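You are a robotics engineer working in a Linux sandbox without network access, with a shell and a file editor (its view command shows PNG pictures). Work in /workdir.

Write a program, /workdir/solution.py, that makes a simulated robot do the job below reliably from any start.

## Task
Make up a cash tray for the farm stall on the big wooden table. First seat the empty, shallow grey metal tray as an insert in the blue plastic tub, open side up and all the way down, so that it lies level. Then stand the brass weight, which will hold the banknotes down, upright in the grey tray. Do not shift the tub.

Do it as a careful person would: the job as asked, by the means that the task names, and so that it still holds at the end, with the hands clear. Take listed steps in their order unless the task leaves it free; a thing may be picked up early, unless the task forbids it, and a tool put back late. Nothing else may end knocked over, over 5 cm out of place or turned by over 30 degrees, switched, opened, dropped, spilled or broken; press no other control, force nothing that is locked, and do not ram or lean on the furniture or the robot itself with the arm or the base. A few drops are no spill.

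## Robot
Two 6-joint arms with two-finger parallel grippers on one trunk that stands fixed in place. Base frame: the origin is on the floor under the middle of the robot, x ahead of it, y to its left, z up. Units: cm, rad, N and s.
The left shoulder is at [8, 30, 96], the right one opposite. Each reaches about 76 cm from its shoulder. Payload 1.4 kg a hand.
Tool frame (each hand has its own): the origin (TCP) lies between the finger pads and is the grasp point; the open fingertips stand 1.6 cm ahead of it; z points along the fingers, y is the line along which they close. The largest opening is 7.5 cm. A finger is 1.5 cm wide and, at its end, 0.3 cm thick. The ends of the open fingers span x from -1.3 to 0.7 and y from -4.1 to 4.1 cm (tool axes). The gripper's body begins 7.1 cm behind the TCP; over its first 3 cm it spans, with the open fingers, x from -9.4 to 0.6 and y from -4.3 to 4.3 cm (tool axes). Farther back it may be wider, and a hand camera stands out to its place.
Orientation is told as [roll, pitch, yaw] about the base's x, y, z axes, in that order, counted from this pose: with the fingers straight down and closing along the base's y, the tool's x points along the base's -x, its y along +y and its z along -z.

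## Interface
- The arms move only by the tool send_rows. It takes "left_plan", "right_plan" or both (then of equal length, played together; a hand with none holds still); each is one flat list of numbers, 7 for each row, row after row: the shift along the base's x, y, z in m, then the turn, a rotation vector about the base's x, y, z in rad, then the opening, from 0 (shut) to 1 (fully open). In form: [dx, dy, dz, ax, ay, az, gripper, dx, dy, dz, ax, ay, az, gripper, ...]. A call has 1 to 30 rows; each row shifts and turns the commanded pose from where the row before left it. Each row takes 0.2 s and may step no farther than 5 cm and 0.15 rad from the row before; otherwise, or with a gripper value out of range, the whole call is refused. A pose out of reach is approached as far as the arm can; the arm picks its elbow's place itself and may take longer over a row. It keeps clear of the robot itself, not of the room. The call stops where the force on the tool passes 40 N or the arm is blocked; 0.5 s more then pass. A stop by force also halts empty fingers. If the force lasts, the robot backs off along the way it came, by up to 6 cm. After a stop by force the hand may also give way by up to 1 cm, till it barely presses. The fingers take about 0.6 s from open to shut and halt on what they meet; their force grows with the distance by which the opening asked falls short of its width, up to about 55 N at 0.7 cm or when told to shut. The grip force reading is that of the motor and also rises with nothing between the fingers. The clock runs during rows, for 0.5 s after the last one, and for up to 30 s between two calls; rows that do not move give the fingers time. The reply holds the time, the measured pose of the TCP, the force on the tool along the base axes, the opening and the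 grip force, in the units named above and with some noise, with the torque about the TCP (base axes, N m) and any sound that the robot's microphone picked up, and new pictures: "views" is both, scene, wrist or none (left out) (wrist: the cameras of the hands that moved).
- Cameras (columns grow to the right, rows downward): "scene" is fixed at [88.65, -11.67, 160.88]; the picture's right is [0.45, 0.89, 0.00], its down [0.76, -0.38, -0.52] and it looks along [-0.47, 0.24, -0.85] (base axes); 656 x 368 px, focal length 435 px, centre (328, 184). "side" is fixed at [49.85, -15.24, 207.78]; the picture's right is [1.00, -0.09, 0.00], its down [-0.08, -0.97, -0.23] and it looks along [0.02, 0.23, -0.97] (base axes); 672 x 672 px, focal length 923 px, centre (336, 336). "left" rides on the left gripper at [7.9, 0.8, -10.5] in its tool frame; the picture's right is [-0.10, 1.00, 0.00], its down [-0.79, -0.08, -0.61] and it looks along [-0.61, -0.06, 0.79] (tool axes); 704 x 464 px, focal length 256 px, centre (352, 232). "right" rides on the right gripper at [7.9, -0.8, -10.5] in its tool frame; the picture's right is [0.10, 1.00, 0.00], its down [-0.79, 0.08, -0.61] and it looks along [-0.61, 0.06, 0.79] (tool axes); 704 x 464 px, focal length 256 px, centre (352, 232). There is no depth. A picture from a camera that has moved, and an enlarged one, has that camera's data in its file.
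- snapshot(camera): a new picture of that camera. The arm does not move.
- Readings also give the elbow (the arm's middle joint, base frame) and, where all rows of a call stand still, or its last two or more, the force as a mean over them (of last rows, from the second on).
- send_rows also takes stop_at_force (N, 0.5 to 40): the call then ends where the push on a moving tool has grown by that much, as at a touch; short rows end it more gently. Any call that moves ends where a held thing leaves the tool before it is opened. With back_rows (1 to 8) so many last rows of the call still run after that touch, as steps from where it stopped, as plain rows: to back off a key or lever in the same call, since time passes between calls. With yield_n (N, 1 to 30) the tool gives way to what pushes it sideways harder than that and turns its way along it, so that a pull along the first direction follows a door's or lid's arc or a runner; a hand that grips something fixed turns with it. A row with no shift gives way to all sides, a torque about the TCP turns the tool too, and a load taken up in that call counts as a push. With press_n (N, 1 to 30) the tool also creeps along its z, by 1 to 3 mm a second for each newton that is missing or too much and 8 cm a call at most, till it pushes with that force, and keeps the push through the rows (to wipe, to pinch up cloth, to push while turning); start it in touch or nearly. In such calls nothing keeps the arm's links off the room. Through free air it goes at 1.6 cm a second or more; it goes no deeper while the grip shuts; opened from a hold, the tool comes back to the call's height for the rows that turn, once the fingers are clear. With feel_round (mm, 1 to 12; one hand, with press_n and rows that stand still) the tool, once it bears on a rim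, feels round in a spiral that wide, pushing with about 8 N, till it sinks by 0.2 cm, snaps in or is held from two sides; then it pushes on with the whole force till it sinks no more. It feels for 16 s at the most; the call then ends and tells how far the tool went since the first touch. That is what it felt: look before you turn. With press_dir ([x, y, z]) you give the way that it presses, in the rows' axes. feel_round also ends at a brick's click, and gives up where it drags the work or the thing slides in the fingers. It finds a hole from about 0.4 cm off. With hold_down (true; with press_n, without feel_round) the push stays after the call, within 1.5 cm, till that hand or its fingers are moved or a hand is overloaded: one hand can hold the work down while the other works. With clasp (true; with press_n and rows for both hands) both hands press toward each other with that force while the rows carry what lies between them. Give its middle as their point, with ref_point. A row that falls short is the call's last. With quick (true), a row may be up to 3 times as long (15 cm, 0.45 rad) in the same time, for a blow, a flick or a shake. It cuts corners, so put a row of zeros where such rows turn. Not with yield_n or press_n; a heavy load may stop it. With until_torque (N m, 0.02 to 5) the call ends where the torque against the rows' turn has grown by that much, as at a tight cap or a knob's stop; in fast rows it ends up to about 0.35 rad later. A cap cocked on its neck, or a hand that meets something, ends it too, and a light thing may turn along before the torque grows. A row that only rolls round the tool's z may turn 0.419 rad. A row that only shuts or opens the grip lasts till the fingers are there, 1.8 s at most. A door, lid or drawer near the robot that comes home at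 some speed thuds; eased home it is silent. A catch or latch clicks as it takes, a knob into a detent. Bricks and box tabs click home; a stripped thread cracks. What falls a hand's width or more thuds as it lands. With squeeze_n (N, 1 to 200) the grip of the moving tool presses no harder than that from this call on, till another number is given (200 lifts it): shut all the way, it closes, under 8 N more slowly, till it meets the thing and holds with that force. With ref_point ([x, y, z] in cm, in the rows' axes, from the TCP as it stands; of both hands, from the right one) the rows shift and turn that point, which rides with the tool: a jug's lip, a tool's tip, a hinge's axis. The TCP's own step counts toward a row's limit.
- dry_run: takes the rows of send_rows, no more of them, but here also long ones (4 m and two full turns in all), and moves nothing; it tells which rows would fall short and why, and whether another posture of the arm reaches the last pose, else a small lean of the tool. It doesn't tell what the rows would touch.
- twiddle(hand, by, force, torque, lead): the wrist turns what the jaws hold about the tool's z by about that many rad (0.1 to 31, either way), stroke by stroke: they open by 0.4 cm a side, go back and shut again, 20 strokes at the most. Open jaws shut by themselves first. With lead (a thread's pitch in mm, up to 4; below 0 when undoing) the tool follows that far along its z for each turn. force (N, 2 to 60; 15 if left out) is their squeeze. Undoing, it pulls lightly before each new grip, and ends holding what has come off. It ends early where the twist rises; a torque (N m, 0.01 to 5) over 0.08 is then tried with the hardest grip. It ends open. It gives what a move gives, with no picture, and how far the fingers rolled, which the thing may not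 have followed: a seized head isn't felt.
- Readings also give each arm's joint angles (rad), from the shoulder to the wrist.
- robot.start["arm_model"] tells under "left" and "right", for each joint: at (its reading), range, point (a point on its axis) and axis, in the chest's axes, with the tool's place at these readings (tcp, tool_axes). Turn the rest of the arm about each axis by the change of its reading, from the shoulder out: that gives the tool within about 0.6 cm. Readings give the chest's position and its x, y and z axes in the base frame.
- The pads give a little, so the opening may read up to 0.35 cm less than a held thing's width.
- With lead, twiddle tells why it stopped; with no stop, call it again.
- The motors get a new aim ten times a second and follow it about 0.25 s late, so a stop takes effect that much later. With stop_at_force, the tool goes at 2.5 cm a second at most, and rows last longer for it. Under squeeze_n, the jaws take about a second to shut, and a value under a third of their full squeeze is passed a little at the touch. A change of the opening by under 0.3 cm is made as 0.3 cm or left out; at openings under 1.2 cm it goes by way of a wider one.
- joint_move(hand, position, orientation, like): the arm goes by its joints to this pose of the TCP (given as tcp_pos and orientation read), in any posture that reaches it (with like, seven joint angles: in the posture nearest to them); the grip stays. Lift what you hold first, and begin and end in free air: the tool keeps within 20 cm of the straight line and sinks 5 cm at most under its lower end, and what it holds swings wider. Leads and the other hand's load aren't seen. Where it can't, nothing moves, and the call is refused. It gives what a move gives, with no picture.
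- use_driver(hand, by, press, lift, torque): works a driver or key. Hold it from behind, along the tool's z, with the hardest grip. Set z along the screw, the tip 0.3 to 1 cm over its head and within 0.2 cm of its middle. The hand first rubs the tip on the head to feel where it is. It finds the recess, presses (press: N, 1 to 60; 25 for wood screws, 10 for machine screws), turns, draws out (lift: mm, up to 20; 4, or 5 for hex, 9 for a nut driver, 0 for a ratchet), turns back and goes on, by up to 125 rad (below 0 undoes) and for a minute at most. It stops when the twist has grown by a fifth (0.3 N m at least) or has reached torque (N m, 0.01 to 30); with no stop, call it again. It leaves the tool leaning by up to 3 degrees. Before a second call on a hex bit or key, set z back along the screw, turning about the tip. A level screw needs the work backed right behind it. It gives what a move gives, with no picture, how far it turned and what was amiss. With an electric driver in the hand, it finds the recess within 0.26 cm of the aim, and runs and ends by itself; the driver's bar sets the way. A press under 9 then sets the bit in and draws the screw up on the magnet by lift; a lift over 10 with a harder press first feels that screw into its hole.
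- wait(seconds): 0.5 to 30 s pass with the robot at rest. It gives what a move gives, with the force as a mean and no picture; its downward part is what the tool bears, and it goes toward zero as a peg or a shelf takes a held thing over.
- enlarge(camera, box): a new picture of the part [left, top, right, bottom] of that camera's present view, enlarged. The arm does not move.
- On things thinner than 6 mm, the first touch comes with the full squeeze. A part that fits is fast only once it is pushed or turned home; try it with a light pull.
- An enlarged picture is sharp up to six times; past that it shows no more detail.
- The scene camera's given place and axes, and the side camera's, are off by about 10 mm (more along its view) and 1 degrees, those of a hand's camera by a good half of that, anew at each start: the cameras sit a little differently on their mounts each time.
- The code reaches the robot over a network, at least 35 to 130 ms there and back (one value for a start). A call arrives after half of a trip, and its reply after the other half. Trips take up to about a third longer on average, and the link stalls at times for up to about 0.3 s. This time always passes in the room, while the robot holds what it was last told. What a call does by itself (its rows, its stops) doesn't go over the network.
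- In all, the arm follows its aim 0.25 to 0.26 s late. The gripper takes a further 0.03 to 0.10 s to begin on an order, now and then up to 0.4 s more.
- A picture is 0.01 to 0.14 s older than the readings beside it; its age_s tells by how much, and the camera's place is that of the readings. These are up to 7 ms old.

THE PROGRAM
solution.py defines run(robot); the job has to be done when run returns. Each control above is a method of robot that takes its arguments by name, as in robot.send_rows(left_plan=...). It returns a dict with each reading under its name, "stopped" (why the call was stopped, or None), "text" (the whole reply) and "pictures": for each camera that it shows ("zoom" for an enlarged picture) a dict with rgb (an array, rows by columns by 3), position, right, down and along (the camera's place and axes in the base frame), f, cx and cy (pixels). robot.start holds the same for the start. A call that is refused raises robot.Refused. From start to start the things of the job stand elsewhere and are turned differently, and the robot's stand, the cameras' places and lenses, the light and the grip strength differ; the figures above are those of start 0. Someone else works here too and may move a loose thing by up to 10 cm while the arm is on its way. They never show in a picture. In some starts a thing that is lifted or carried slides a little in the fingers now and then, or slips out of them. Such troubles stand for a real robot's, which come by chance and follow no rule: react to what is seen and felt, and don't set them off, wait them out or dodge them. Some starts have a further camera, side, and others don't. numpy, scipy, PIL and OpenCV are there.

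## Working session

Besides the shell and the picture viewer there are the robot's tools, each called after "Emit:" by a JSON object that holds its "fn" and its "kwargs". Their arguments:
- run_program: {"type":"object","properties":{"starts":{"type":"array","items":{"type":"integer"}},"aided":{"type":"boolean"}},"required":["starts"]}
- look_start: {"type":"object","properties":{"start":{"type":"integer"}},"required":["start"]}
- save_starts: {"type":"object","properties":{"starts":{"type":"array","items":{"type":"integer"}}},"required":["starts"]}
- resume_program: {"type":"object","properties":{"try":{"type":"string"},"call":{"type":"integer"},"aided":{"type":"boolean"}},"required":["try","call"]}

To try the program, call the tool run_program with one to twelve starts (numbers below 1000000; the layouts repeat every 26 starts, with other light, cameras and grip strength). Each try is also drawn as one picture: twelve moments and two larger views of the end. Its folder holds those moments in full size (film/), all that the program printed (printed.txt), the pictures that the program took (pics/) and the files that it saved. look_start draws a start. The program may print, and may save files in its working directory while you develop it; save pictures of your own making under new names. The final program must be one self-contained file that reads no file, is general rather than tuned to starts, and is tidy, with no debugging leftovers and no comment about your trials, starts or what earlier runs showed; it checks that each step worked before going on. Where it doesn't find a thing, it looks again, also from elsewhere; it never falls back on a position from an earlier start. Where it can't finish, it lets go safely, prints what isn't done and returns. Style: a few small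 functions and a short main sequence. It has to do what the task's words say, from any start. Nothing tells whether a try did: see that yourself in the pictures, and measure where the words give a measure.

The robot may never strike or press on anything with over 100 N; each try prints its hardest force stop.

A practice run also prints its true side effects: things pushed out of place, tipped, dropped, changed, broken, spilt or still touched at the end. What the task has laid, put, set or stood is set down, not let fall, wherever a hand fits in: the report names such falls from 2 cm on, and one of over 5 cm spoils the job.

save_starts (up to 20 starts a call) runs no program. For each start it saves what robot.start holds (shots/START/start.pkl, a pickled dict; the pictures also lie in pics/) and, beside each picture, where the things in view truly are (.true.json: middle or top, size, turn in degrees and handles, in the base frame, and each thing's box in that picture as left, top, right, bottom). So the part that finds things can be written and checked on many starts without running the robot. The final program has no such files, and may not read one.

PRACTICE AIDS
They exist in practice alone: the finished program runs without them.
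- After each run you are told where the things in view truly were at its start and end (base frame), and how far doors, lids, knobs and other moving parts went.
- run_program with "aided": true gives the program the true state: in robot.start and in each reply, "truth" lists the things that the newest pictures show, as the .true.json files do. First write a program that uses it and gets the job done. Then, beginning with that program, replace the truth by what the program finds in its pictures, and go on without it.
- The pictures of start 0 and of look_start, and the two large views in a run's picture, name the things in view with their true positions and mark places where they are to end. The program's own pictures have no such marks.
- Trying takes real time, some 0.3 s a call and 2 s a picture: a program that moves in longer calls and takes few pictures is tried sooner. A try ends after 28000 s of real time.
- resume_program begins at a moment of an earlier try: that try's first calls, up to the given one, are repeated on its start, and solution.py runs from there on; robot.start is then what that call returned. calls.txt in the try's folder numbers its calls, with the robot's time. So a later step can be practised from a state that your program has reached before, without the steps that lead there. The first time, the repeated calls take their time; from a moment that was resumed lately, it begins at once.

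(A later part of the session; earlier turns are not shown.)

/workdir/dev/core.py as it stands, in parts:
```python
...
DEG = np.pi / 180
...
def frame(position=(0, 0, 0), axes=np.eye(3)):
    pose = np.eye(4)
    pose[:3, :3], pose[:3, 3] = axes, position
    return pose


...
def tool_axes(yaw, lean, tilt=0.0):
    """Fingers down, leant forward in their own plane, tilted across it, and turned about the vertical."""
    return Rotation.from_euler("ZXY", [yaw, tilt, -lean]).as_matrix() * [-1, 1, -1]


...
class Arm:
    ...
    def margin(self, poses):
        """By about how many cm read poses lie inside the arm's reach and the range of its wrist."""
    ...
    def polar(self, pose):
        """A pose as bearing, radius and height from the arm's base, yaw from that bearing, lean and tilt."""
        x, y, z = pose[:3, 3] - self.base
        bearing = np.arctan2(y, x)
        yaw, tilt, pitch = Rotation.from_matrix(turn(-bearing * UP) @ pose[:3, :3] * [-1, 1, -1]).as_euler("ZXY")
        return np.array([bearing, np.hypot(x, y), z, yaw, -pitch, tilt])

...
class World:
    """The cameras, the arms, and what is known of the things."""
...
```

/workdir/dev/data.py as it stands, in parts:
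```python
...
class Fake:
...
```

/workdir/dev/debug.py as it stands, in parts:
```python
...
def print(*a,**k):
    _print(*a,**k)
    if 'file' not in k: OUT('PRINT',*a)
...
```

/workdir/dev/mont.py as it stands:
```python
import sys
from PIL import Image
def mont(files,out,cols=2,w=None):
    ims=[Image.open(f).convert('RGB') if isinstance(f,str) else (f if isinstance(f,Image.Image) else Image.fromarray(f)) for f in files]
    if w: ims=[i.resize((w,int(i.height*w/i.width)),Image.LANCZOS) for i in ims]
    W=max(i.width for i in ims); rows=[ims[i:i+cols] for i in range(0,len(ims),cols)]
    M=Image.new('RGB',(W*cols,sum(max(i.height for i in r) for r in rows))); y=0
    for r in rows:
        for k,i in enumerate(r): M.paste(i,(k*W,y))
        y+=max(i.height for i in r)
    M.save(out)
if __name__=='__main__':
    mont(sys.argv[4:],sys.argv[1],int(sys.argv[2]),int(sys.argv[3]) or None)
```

View /workdir/m.png

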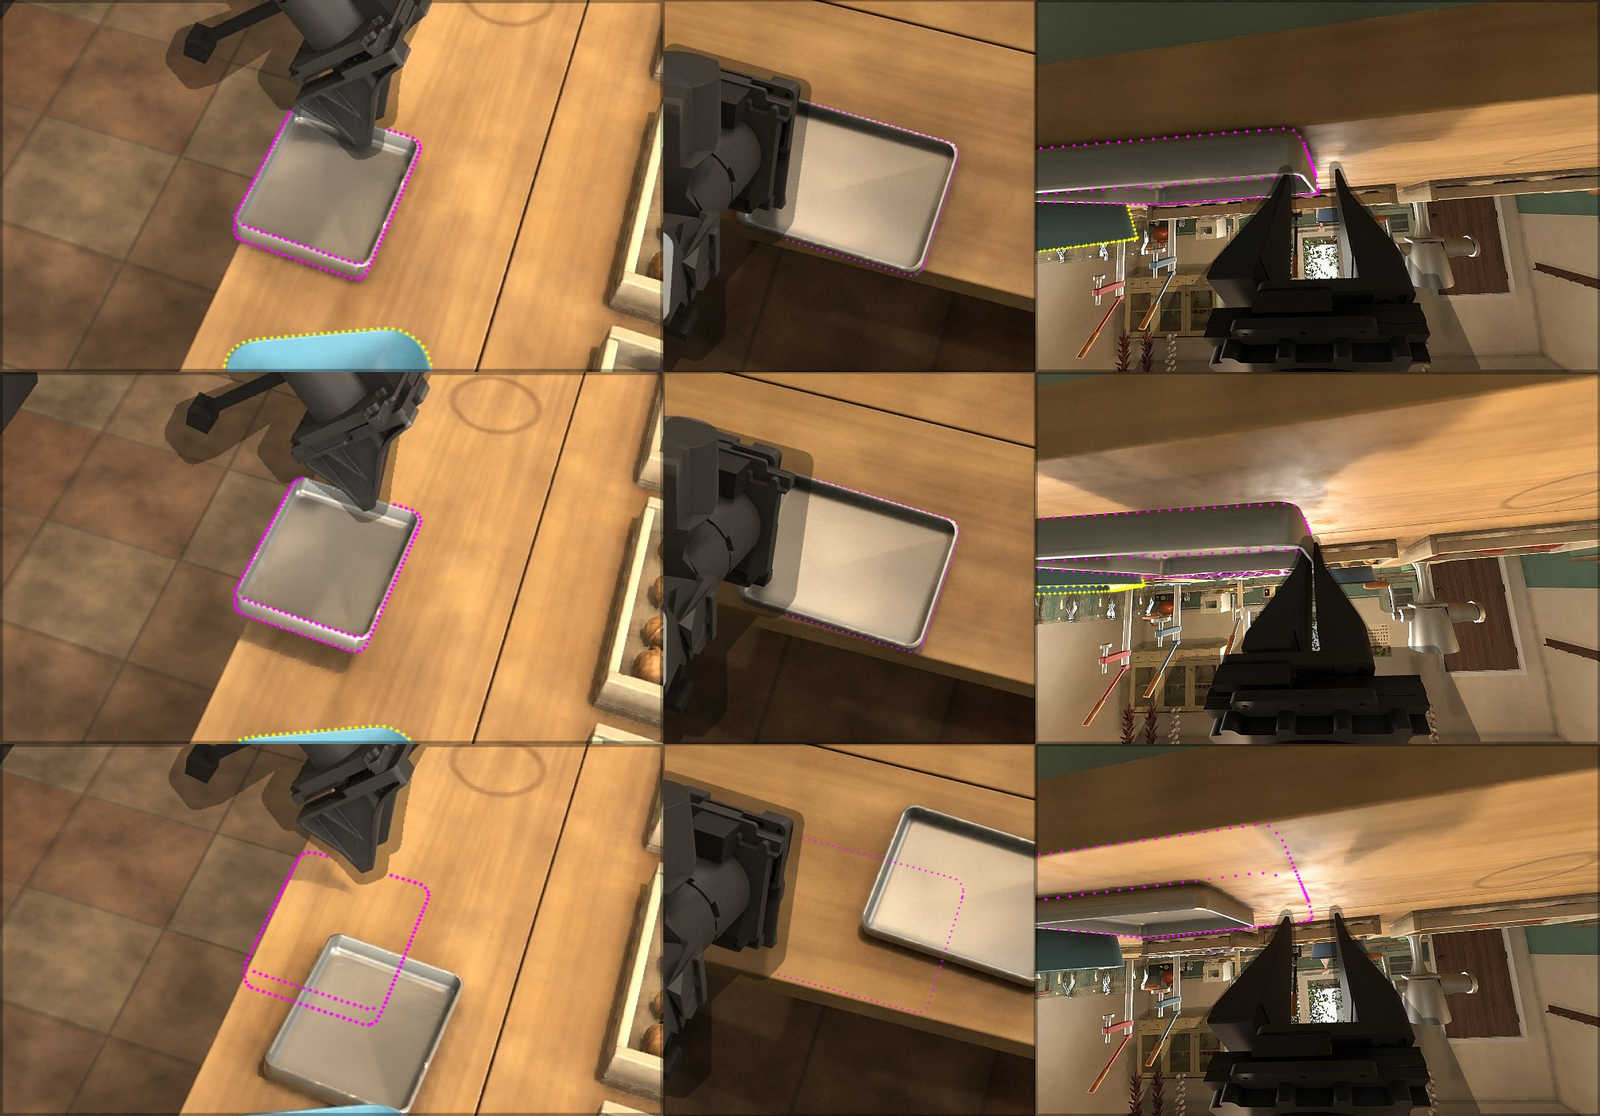

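```bash
cd /workdir; sed -n 48,56p runs/008_start7/calls.txt | cut -c1-150; cat > solution.py <<'E'
def run(robot):
    for i in range(14):
        dz = 0.009 if i < 7 else -0.009
        r = robot.send_rows(left_plan=[0,0,dz,0,0,0,0], views="wrist")
        t=[(x['centre'],x['yaw'],x['tilt']) for x in r.get('truth',[]) if x['name']=='nut catch tray']
        print(r['clock'],r['left_tcp_pos'],r['left_opening'],r['left_finger_force'],t,r['stopped'])
        if r['stopped']: break
E
```

```text
48 35.6 s send_rows
49 36.4 s send_rows
50 36.5 s enlarge
51 36.6 s enlarge
52 36.7 s snapshot
53 39.6 s send_rows
54 40.8 s send_rows
55 41.8 s send_rows
56 42.5 s send_rows
```

Emit:
{"fn": "resume_program", "kwargs": {"try": "runs/008_start7", "call": 52, "aided": true}}

```text
start 7: the program ran to its end; ended at 41 s after 5 calls; force stops 0; side effects: none; picture: runs/009_start7/film.png
truly, at the start (base frame, cm): nut catch tray middle [49.9, 26.4, 81.0], turned -2.0 degrees; blue tray top [58.8, 0.2, 80.4], turned -61.0 degrees; 500 gram weight middle [56.4, -20.8, 83.0], turned 81.0 degrees; plastic tub middle [58.8, 0.2, 82.7], turned -61.0 degrees
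truly, at the end (base frame, cm): nut catch tray middle [49.9, 28.1, 81.0], turned -2.0 degrees; blue tray top [58.8, 0.2, 80.4], turned -61.0 degrees; 500 gram weight middle [56.4, -20.8, 83.0], turned 81.0 degrees; walnut middle [76.5, 32.5, 82.0], turned 57.0 degrees; walnut middle [76.3, 37.1, 82.1], turned -108.0 degrees; walnut middle [76.3, 27.9, 82.1], turned 110.0 degrees; walnut middle [76.5, 42.2, 82.0], turned -28.0 degrees; walnut tray middle [79.0, 34.9, 81.7], turned 90.0 degrees; walnut middle [81.5, 32.6, 82.1], turned 165.0 degrees; walnut middle [81.6, 37.3, 82.1], turned 25.0 degrees; walnut middle [81.6, 28.0, 82.2], turned 68.0 degrees; plum middle [76.4, 15.6, 82.3], turned -115.0 degrees; walnut middle [81.6, 42.1, 82.1], turned -124.0 degrees; plastic tub middle [58.8, 0.2, 82.7], turned -61.0 degrees; roast pepper middle [77.3, 57.6, 81.8], turned 87.0 degrees; plum middle [76.5, 10.0, 82.2], turned -110.0 degrees
37.5 [50.18, 34.0, 86.65] 0.27 50.2 [([49.7, 26.5, 84.7], -2.0, 2)] None
38.3 [50.34, 33.99, 87.67] 0.27 49.9 [([49.8, 26.5, 85.6], -2.0, 2)] None
39.1 [50.19, 33.95, 88.46] 0.27 50.3 [([49.7, 26.5, 86.4], -2.0, 2)] None
39.9 [50.38, 33.88, 89.51] 0.0 0.0 [([49.9, 28.1, 81.4], -2.0, 2)] None
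40.8 [50.5, 33.94, 89.66] 0.0 34.0 [([49.9, 28.1, 81.0], -2.0, 0)] stopped in row 1 (left hand): the held thing left the tool; the commanded pose is now the measured one
```

```bash
cd /workdir; sed -n 8,32p runs/008_start6/out.txt | cut -c1-150; echo; awk '/PLAN weight call 206/,/PLAN weight call 339/' runs/008_start4/out.txt | grep -v "      tray"| cut -c1-150
```

```text
      tray [62.01 32.36 80.02] yaw 120.7 tilt 0.1 | err [-0.59 -0.14 0.02] yaw 0.7 T tilt 0
      weight [47.02 -16.05 80.00] yaw -0.5 tilt 0.0 | err [-0.28 -0.05 -0.05] yaw -11.5 T tilt 0
PLAN tray call 16 left tcp [7.3 0.0 2.2] r=53.0 yaw,lean,tilt=[21 35 0] m=9.2 -> rest [-0.7 0.0 0.4] tip 0 cpu 0.0
   move left z=96.0 calls 2 err [0.10 -0.01 -0.01][0.1 -0.1 0.0] lead [0.14 -0.14 -0.06][0.2 0.2 -0.1] m 6.7
 SURVEY left 24.0 mount [-0.47 -0.31 0.93][0.0 0.1 0.0] hand [-0.39 0.20 0.15][0.7 3.8 -1.7] tub:0.64 tray:0.64 weight:0.32
   move left z=91.0 calls 1 err [0.26 -0.33 0.71][0.0 -0.6 -0.4] lead [-0.08 0.26 -0.71][0.1 0.9 0.4] m 7.5
   move left z=88.2 calls 2 err [-0.04 -0.08 -0.19][0.0 0.5 -0.0] lead [-0.15 0.29 -0.64][-0.1 0.2 0.4] m 8.8
 LOOK 0 call 26 t=21.0 cpu 1.8 left tub:0.74/0.86/0.00 tray:0.73/0.82/0.52 hand+[-0.27 -0.25 1.00][-0.9 1.6 -1.0] w=3.23
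      tub [61.05 9.53 79.97] yaw 91.6 tilt 0.3 | err [-0.45 0.03 -0.03] yaw 0.6 T tilt None
      tray [62.02 32.36 80.02] yaw 120.7 tilt 0.3 | err [-0.57 -0.14 0.02] yaw 0.7 T tilt 0
   move left z=84.5 calls 2 err [0.06 0.08 -0.09][0.3 -0.1 0.4] lead [-0.39 0.10 -0.68][-0.2 0.7 0.3] m 10.5
 LOOK 1 call 31 t=25.4 cpu 1.7 left tub:0.74/0.86/0.00 tray:0.74/0.82/0.50 hand+[-0.08 -0.11 -0.13][0.5 0.3 0.3] w=3.23
      tub [61.06 9.52 79.97] yaw 91.7 tilt 0.4 | err [-0.44 0.03 -0.03] yaw 0.7 T tilt None
      tray [62.02 32.36 80.02] yaw 120.6 tilt 0.4 | err [-0.57 -0.14 0.02] yaw 0.6 T tilt 0
   move left z=82.2 calls 3 err [0.82 0.13 1.23][0.2 -2.3 0.1] lead [-2.86 -0.31 -4.68][-1.4 7.7 -0.3] m 11.0
 LOOK 2 call 37 t=30.5 cpu 1.5 left tub:0.74/0.86/0.00 tray:0.73/0.82/0.46 hand+[0.49 0.07 -0.06][0.0 -2.1 -0.0] w=3.21
      tub [61.06 9.52 79.96] yaw 91.7 tilt 0.5 | err [-0.44 0.02 -0.04] yaw 0.7 T tilt None
      tray [62.48 32.43 80.03] yaw 119.5 tilt 0.5 | err [-0.62 -0.16 0.03] yaw 0.5 T tilt 0
   move left z=82.2 calls 3 err [0.79 0.08 1.01][0.1 -1.8 -0.2] lead [-5.27 -0.60 -7.01][-2.1 13.2 -0.2] m 10.2
   grip 0 -> 0.25 drift [0.22 0.00 0.00][-0.1 -0.6 0.4] at z=83.19
   move left z=84.2 calls 6 err [-0.77 -0.03 -0.45][-0.3 2.1 -0.5] lead [-1.58 0.03 -2.40][0.2 4.3 -0.3] m 9.7
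   move left z=86.7 calls 3 err [-0.43 0.10 -0.24][0.6 1.2 -0.4] lead [1.14 0.13 2.20][0.1 -3.5 0.4] m 8.5
 LOOK 3 call 53 t=45.7 cpu 1.4 left tub:0.80/0.84/0.00 tray:0.76/0.73/0.65 hand+[-0.54 -0.08 -1.77][1.2 1.2 0.5] w=0.25
      tub [61.07 9.53 79.95] yaw 91.9 tilt 0.6 | err [-0.44 0.03 -0.05] yaw 0.9 T tilt None
      tray [62.16 32.50 82.45] yaw 119.7 tilt 3.7 | err [-0.58 -0.10 0.05] yaw 0.7 T tilt 3

PLAN weight call 206 right tcp [0.0 0.0 2.4] r=52.1 yaw,lean,tilt=[-8 40 0] m=12.7 -> rest [-12.5 10.1 -0.4] tip 0 cpu 0.5
   move left z=91.0 calls 1 err [0.15 -0.07 0.71][-0.2 -0.7 0.0] lead [-0.05 0.06 0.62][-0.0 -0.3 -0.2] m 2.0
   move left z=101.0 calls 2 err [-0.23 -0.07 0.23][0.2 0.2 0.0] lead [0.13 0.12 -0.24][0.1 0.5 -0.0] m 2.1
   move right z=96.0 calls 2 err [0.16 -0.19 0.05][-0.3 -0.5 -0.2] lead [0.20 0.32 -0.33][0.1 -0.3 0.1] m 7.0
 SURVEY right -24.0 mount [-0.10 0.14 -0.15][0.2 0.1 -0.1] hand [-1.85 0.43 1.41][1.6 -3.7 -1.5] tub:0.79 tray:0.66 weight:0.64
   move right z=91.0 calls 1 err [0.12 0.16 0.34][-0.2 -0.2 0.1] lead [0.06 0.14 -0.65][0.2 -0.1 -0.0] m 7.4
   move right z=89.9 calls 2 err [-0.00 -0.03 -0.23][0.2 0.1 -0.0] lead [-0.22 0.11 -0.58][0.1 0.3 0.1] m 8.1
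 LOOK 22 call 219 t=170.6 cpu 0.2 right weight:0.75/0.00/0.78 hand+[-0.16 -0.10 -0.06][0.2 0.3 -0.2] w=7.49
      weight [57.50 -22.63 80.00] yaw 0.4 tilt 0.0 | err [-1.10 0.08 -0.05] yaw 63.4 T tilt 0
   move right z=86.9 calls 2 err [0.13 -0.05 -0.02][0.2 0.1 -0.2] lead [-0.32 0.11 -0.85][-0.2 0.0 0.3] m 9.0
 LOOK 23 call 224 t=173.2 cpu 0.2 right weight:0.74/0.00/0.70 hand+[-0.02 -0.09 -0.01][-0.0 0.4 -0.2] w=7.49
      weight [57.49 -22.64 80.00] yaw 0.5 tilt 0.0 | err [-1.11 0.06 -0.05] yaw 63.5 T tilt 0
   move right z=82.4 calls 1 err [-0.03 -0.02 -0.03][0.1 -0.2 -0.0] lead [-0.29 0.14 -0.79][-0.3 0.3 0.3] m 10.2
 LOOK 24 call 228 t=175.3 cpu 0.2 right weight:0.55/0.00/0.75 hand+[-0.24 -0.07 -0.02][0.0 0.1 -0.2] w=7.49
      weight [57.44 -22.51 80.00] yaw 0.7 tilt 0.0 | err [-1.16 0.19 -0.05] yaw 63.7 T tilt 0
   move right z=82.4 calls 3 err [0.08 0.00 -0.06][-0.1 0.0 0.3] lead [-0.40 0.40 -0.45][0.1 0.2 0.3] m 10.0
   grip 0 -> 4.17 drift [-0.08 0.05 -0.10][-0.1 0.1 -0.1] at z=82.24
   move right z=83.2 calls 6 err [-0.09 0.02 -0.34][0.1 0.6 0.1] lead [2.60 0.67 4.21][1.2 -8.5 -0.1] m 9.4
   move right z=85.7 calls 3 err [-0.12 -0.03 0.24][-0.0 0.1 -0.0] lead [1.83 0.50 3.34][1.0 -6.6 -0.0] m 9.0
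 LOOK 25 call 244 t=188.3 cpu 0.2 right weight:0.49/0.00/0.72 hand+[0.05 0.04 -0.07][-0.1 -0.0 -0.1] w=4.17
      weight [57.42 -22.42 83.69] yaw 0.7 tilt 0.1 | err [-0.87 0.18 0.04] yaw 63.7 T tilt 1
      grasp [-0.04 -0.03 -0.18][-0.3 0.1 0.1]
   move right z=90.2 calls 2 err [0.00 0.05 0.01][0.1 0.0 0.1] lead [2.04 0.38 4.27][1.0 -7.6 -0.2] m 7.5
 LOOK 26 call 249 t=191.2 cpu 0.2 right weight:0.49/0.00/0.74 hand+[0.05 0.04 -0.09][-0.1 0.0 -0.1] w=4.17
      weight [57.47 -22.41 87.93] yaw 0.8 tilt 0.1 | err [-0.93 0.19 0.08] yaw 63.8 T tilt 1
      grasp [-0.01 -0.04 -0.20][-0.4 0.1 -0.0]
PLAN weight call 251 right tcp [-0.0 -0.0 2.2] r=52.0 yaw,lean,tilt=[-8 40 -0] m=7.8 -> rest [-15.3 10.9 -0.4] tip 0 cpu 0.2 r=57.3 yaw,lean,tilt=[-1 
   move right z=90.2 calls 3 err [0.03 -0.02 -0.14][-0.0 0.4 0.1] lead [1.62 1.02 2.85][2.7 -5.8 0.6] m 3.1
 LOOK 27 call 257 t=196.4 cpu 0.7 right tub:0.88/0.87/0.79 tray:0.38/0.76/0.74 weight:0.49/0.00/0.68 hand+[-0.12 0.06 0.06][-1.3 -0.7 0.5] w=4.13
      weight [57.71 -6.08 87.78] yaw 24.6 tilt 1.3 | err [-1.00 0.38 0.23] yaw 67.6 T tilt 2
      grasp [0.20 -0.05 -0.06][-0.5 0.1 -0.1]
   move right z=88.0 calls 3 err [-0.09 0.09 -0.25][0.1 0.1 0.1] lead [1.95 0.91 2.98][3.1 -5.9 -0.1] m 3.6
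 LOOK 28 call 263 t=200.3 cpu 0.7 right tub:0.89/0.86/0.83 tray:0.55/0.72/0.65 weight:0.54/0.00/0.69 hand+[-0.18 0.01 0.15][-0.5 -0.1 0.3] w=4.13
      weight [57.69 -5.82 85.49] yaw 24.2 tilt 0.4 | err [-1.01 0.30 0.34] yaw 68.2 T tilt 2
      grasp [0.10 -0.05 -0.02][-0.5 0.2 -0.2]
   move right z=85.4 calls 2 err [-0.06 -0.06 -0.09][0.2 -0.1 -0.0] lead [1.87 0.92 2.38][2.6 -5.2 -0.1] m 4.3
 LOOK 29 call 268 t=203.2 cpu 0.6 right tub:0.90/0.86/0.77 tray:0.66/0.65/0.00 weight:0.49/0.00/0.68 hand+[-0.11 -0.18 -0.02][0.0 -0.9 0.0] w=4.13
      weight [57.74 -6.20 82.96] yaw 23.6 tilt 1.0 | err [-1.11 0.10 0.31] yaw 67.6 T tilt 3
      grasp [0.07 -0.06 -0.02][-0.5 0.2 -0.2]
   move right z=83.7 calls 3 err [0.25 0.07 0.03][0.2 -0.3 -0.0] lead [1.76 0.96 2.80][2.6 -5.4 -0.1] m 4.0
 LOOK 30 call 274 t=206.7 cpu 0.7 right tub:0.91/0.86/0.74 tray:0.71/0.64/0.00 weight:0.29/0.00/0.69 hand+[0.17 0.36 -0.59][0.8 -0.3 -0.4] w=4.13
      weight [58.09 -5.59 80.78] yaw 23.1 tilt 1.0 | err [-1.04 0.56 -0.17] yaw 68.1 T tilt 2
      grasp [0.24 -0.05 -0.06][-0.5 0.2 -0.3]
   move right z=83.7 calls 3 err [-0.03 0.02 -0.21][-0.0 0.6 -0.2] lead [2.14 0.93 4.20][2.6 -7.2 0.4] m 3.7
 LOOK 31 call 280 t=210.2 cpu 0.7 right tub:0.91/0.85/0.67 tray:0.75/0.66/0.00 weight:0.19/0.00/0.69 hand+[-0.05 0.50 -0.34][0.5 0.2 -0.0] w=4.13
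      weight [57.75 -5.50 80.80] yaw 23.6 tilt 0.8 | err [-1.02 0.89 -0.35] yaw 67.6 T tilt 1
      grasp [0.25 -0.05 -0.06][-0.5 0.2 -0.3]
   move right z=83.7 calls 3 err [-0.07 -0.19 0.04][-0.4 -0.1 0.1] lead [2.13 0.95 4.31][3.4 -6.7 -0.4] m 4.0
 LOOK 32 call 286 t=213.6 cpu 0.6 right tub:0.90/0.85/0.63 tray:0.76/0.68/0.00 weight:0.07/0.00/0.68 hand+[0.02 0.51 -0.51][1.0 -1.0 -0.3] w=4.13
      weight [57.88 -5.66 80.92] yaw 23.4 tilt 1.1 | err [-0.97 1.42 -0.94] yaw 67.4 T tilt 1
      grasp [0.23 -0.06 -0.06][-0.5 0.2 -0.3]
   move right z=82.7 calls 3 err [0.17 0.06 0.47][0.4 -0.5 -0.2] lead [1.58 0.68 2.00][1.9 -4.9 0.3] m 4.0
   grip 7.5 -> 7.49 drift [-0.08 -0.01 -0.02][-0.1 0.1 0.1] at z=81.46
   move right z=83.0 calls 2 err [-0.43 -0.25 -1.30][-0.5 1.7 0.0] lead [0.07 0.16 0.54][1.9 -4.1 -0.1] m 5.3
   move right z=89.0 calls 1 err [-0.03 -0.12 -0.59][-0.1 0.2 0.0] lead [0.10 0.28 1.13][1.9 -4.3 -0.1] m 3.7
 LOOK 33 call 297 t=225.6 cpu 0.7 right tub:0.91/0.84/0.80 tray:0.78/0.65/0.73 weight:0.69/0.00/0.79 hand+[0.11 -0.97 1.06][-1.5 1.4 0.6] w=7.49
      weight [56.77 -7.71 80.18] yaw 23.9 tilt 0.8 | err [-1.10 0.22 0.13] yaw 67.9 T tilt 0
PLAN weight call 297 left tcp [0.0 0.0 2.4] r=63.2 yaw,lean,tilt=[0 50 0] m=4.5 -> rest [0.0 0.0 0.4] tip 0 cpu 0.1
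   move right z=91.0 calls 1 err [0.09 0.09 0.09][0.1 -0.3 0.0] lead [0.03 0.20 1.06][1.8 -4.0 -0.0] m 3.2
   move right z=101.0 calls 2 err [-0.43 -0.10 0.13][-0.4 0.7 0.4] lead [-0.08 0.19 -0.14][0.1 -3.8 -0.2] m 3.0
   move left z=91.0 calls 1 err [-0.11 -0.01 -0.12][0.4 0.1 -0.4] lead [0.26 -0.08 -0.12][0.1 -0.0 0.4] m 2.6
   move left z=89.9 calls 2 err [0.04 0.02 -0.47][0.2 0.3 0.0] lead [0.05 0.27 -0.07][0.2 0.2 0.5] m 3.1
 LOOK 34 call 306 t=240.8 cpu 0.7 left tub:0.90/0.83/0.76 tray:0.77/0.69/0.58 weight:0.61/0.62/0.73 hand+[0.17 0.28 -0.17][1.0 -0.8 -0.7] w=7.49
      weight [56.79 -7.75 80.01] yaw 24.2 tilt 0.0 | err [-1.11 0.15 -0.04] yaw 68.2 T tilt 0
   move left z=86.9 calls 3 err [0.04 -0.06 -0.04][-0.4 -0.3 0.1] lead [-0.28 0.17 -0.91][0.8 1.1 -0.3] m 3.8
 LOOK 35 call 312 t=245.0 cpu 0.7 left tub:0.90/0.83/0.72 tray:0.79/0.68/0.00 weight:0.59/0.58/0.61 hand+[0.04 0.40 0.09][-0.6 -0.3 -0.7] w=7.49
      weight [56.77 -7.77 80.01] yaw 24.2 tilt 0.0 | err [-1.13 0.13 -0.04] yaw 68.2 T tilt 0
   move left z=82.4 calls 2 err [0.01 0.03 -0.04][0.1 -0.1 -0.0] lead [0.05 -0.14 -0.31][0.0 -0.0 0.1] m 3.9
 LOOK 36 call 317 t=248.4 cpu 0.6 left tub:0.90/0.83/0.67 tray:0.80/0.69/0.00 weight:0.00/0.48/0.65 hand+[-0.04 0.08 -0.14][0.6 0.2 0.4] w=7.49
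      weight [56.61 -7.77 80.01] yaw 24.3 tilt 0.0 | err [-1.29 0.13 -0.04] yaw 68.3 T tilt 0
   move left z=82.4 calls 3 err [-0.12 0.10 -0.60][0.2 0.3 -0.0] lead [0.07 0.10 0.58][-0.2 0.1 -0.1] m 4.2
   grip 0 -> 4.21 drift [0.01 0.04 -0.03][-0.0 0.1 0.1] at z=81.78
   move left z=82.8 calls 6 err [-0.45 0.25 -0.72][1.0 1.4 -0.2] lead [1.97 -1.45 5.37][-4.7 -6.4 0.0] m 3.7
   move left z=85.3 calls 3 err [0.18 -0.15 -0.18][-0.3 -0.2 -0.3] lead [1.84 -1.33 6.18][-5.2 -7.2 0.1] m 3.3
 LOOK 37 call 333 t=261.2 cpu 0.6 left tub:0.89/0.84/0.76 tray:0.75/0.71/0.00 weight:0.00/0.36/0.63 hand+[-0.24 -0.35 -0.26][-0.2 -0.5 0.8] w=4.21
      weight [56.57 -8.27 83.12] yaw 24.7 tilt 1.0 | err [-1.37 -0.04 0.17] yaw 69.7 T tilt 0
      grasp [-0.05 0.15 -0.67][0.4 0.4 0.1]
   move left z=89.7 calls 3 err [-0.09 0.17 -0.22][0.4 0.4 -0.2] lead [1.60 -1.15 5.50][-4.9 -6.8 -0.2] m 2.1
 LOOK 38 call 339 t=265.5 cpu 0.6 left tub:0.85/0.85/0.79 tray:0.52/0.74/0.63 weight:0.00/0.37/0.63 hand+[0.34 -0.01 0.10][-0.2 0.6 -0.2] w=4.21
      weight [56.80 -7.56 87.89] yaw 23.9 tilt 1.0 | err [-1.15 0.13 0.14] yaw 68.9 T tilt 1
      grasp [-0.03 0.11 -0.68][0.3 0.4 0.1]
PLAN weight call 339 left tcp [-0.0 0.1 1.7] r=63.1 yaw,lean,tilt=[0 49 -1] m=2.3 -> rest [1.5 0.0 0.3] tip 0 cpu 0.0 r=59.8 yaw,lean,tilt=[27 49 -1] 
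```

```bash
cd /workdir; python3 dev/mont.py m.png 1 1600 runs/008_start6/look00.jpg runs/008_start6/look01.jpg runs/008_start4/look30.jpg runs/008_start4/look32.jpg
```

```text
(no output)
```

View /workdir/m.png

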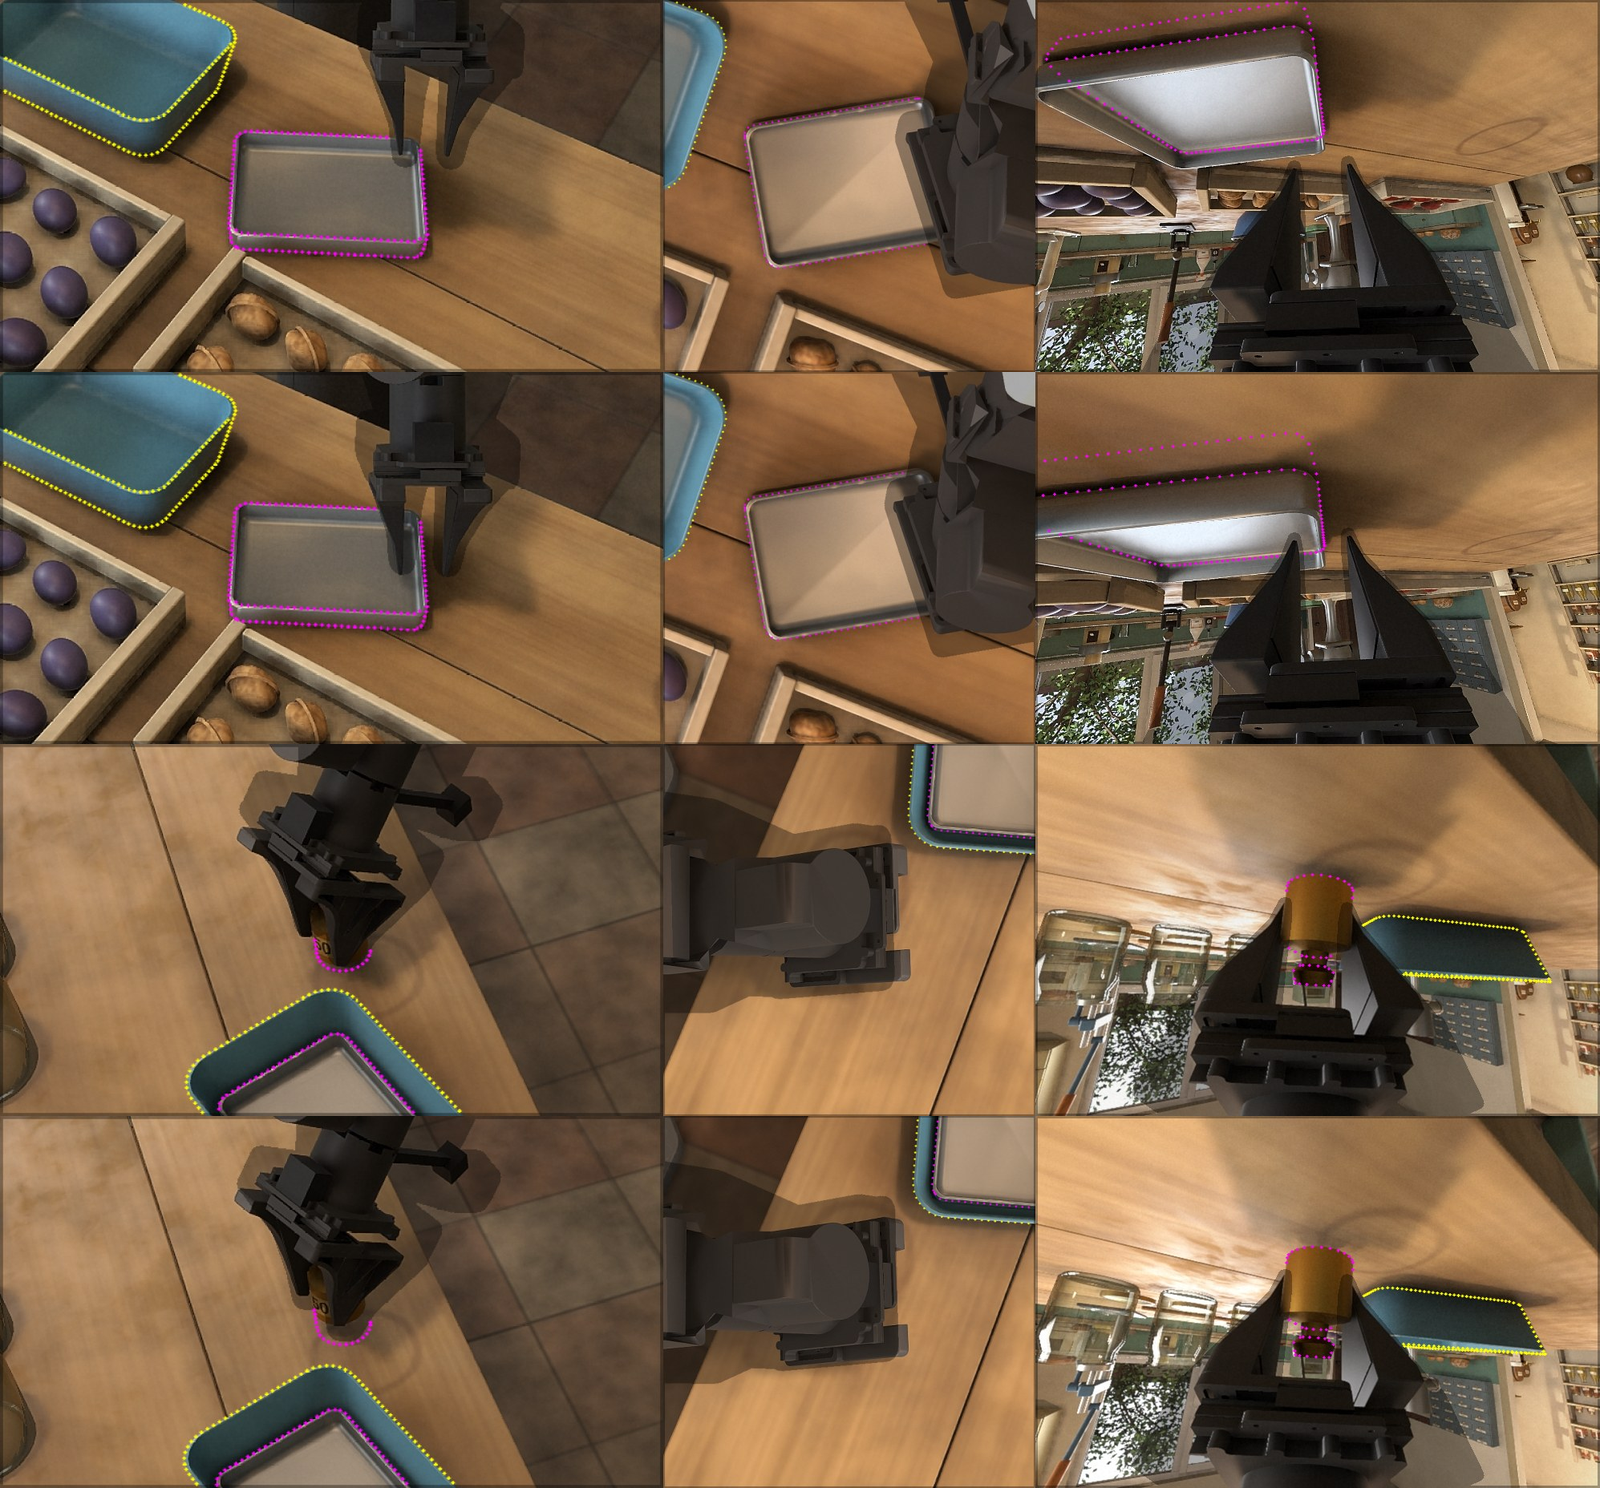

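```bash
cd /workdir; tail -8 runs/008_start7/out.txt | cut -c1-150; cat > dev/t.py <<'E'
from data import *
w=World(Fake(0)); a=w.arms[0]
for park in (frame([22,43,101],tool_axes(0,0)),frame([26,46,99],tool_axes(0.6,20*DEG)),frame([24,48,100],tool_axes(0.7,15*DEG)),frame([22,50,98],tool_axes(0.9,15*DEG))):
    print(a.margin(park))
    for src in (frame([50,37,91],tool_axes(0,45*DEG)),frame([58,0,91],tool_axes(0.4,45*DEG)),frame([58,10,91],tool_axes(-1.6,40*DEG)),frame([55,40,91],tool_axes(1.6,40*DEG)),frame([27,5,101],tool_axes(0,0))):
        ms=[]
        for v in np.linspace(a.polar(src),a.polar(park),9):
            b,r,z,yaw,lean,tilt=v
            ms.append(a.margin(frame(a.base+[r*np.cos(b),r*np.sin(b),z],tool_axes(b+yaw,lean,tilt))))
        print('  ',np.round(ms,1))
E
python3 dev/t.py
```

```text
   grip 0 -> 0.0 drift [0.03 -0.05 0.00][-0.0 -0.0 -0.1] at z=82.06
PRINT the fingers missed the tray; looking again
   grip 0.9 -> 0.99 drift [0.00 0.00 0.01][0.0 0.0 0.0] at z=82.07
   move left z=83.6 calls 2 err [0.01 0.06 0.07][0.1 -0.1 0.2] lead [0.32 0.26 0.70][0.5 -0.7 -0.3] m 22.8
   move left z=89.6 calls 1 err [0.12 0.11 0.10][0.3 -0.1 -0.0] lead [0.21 0.15 0.60][0.2 -0.6 -0.3] m 20.3
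   move left z=91.0 calls 1 err [0.07 -0.08 0.05][-0.0 -0.2 -0.1] lead [0.14 0.23 0.55][0.2 -0.4 -0.1] m 19.6
PRINT not done: the left arm cannot reach the pose
END clock 98.9 calls 128
1.868625244843356
   [19.  18.4 17.7 16.6 13.1  9.9  7.   4.3  1.9]
   [-1.   3.6  6.9  9.2 10.7 10.2  7.3  4.5  1.9]
   [-1.9  1.8  5.   7.6  8.5  7.5  6.   4.1  1.9]
   [ 1.2  6.5 10.2 12.4 12.1  9.8  7.1  4.4  1.9]
   [0.8 1.1 1.3 1.6 1.8 1.9 2.  2.  1.9]
10.015091592801127
   [19.  19.3 19.4 19.4 19.1 16.8 14.5 12.3 10. ]
   [-1.   3.2  6.8  9.9 12.5 14.5 14.6 12.5 10. ]
   [-1.9  2.5  6.3  9.6 12.3 14.4 13.5 12.  10. ]
   [ 1.2  5.6  9.3 12.3 14.6 14.8 13.7 12.1 10. ]
   [ 0.8  1.9  3.1  4.4  5.6  6.9  8.1  9.1 10. ]
7.552844645888159
   [19.  19.  18.8 18.4 17.6 15.  12.4 10.   7.6]
   [-1.   3.   6.4  9.1 11.3 13.  12.4 10.1  7.6]
   [-1.9  2.3  6.   8.9 11.3 12.6 11.4  9.7  7.6]
   [ 1.2  5.5  9.  11.7 13.6 13.1 11.7  9.8  7.6]
   [0.8 1.6 2.5 3.4 4.4 5.3 6.2 6.9 7.6]
9.168378950442321
   [19.  19.1 19.1 18.9 18.4 16.  13.7 11.4  9.2]
   [-1.   3.   6.4  9.3 11.7 13.6 13.4 11.4  9.2]
   [-1.9  2.5  6.3  9.5 12.  13.9 12.8 11.2  9.2]
   [ 1.2  5.4  9.  11.8 13.9 13.8 12.7 11.1  9.2]
   [0.8 1.8 2.9 4.  5.1 6.2 7.3 8.3 9.2]
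```

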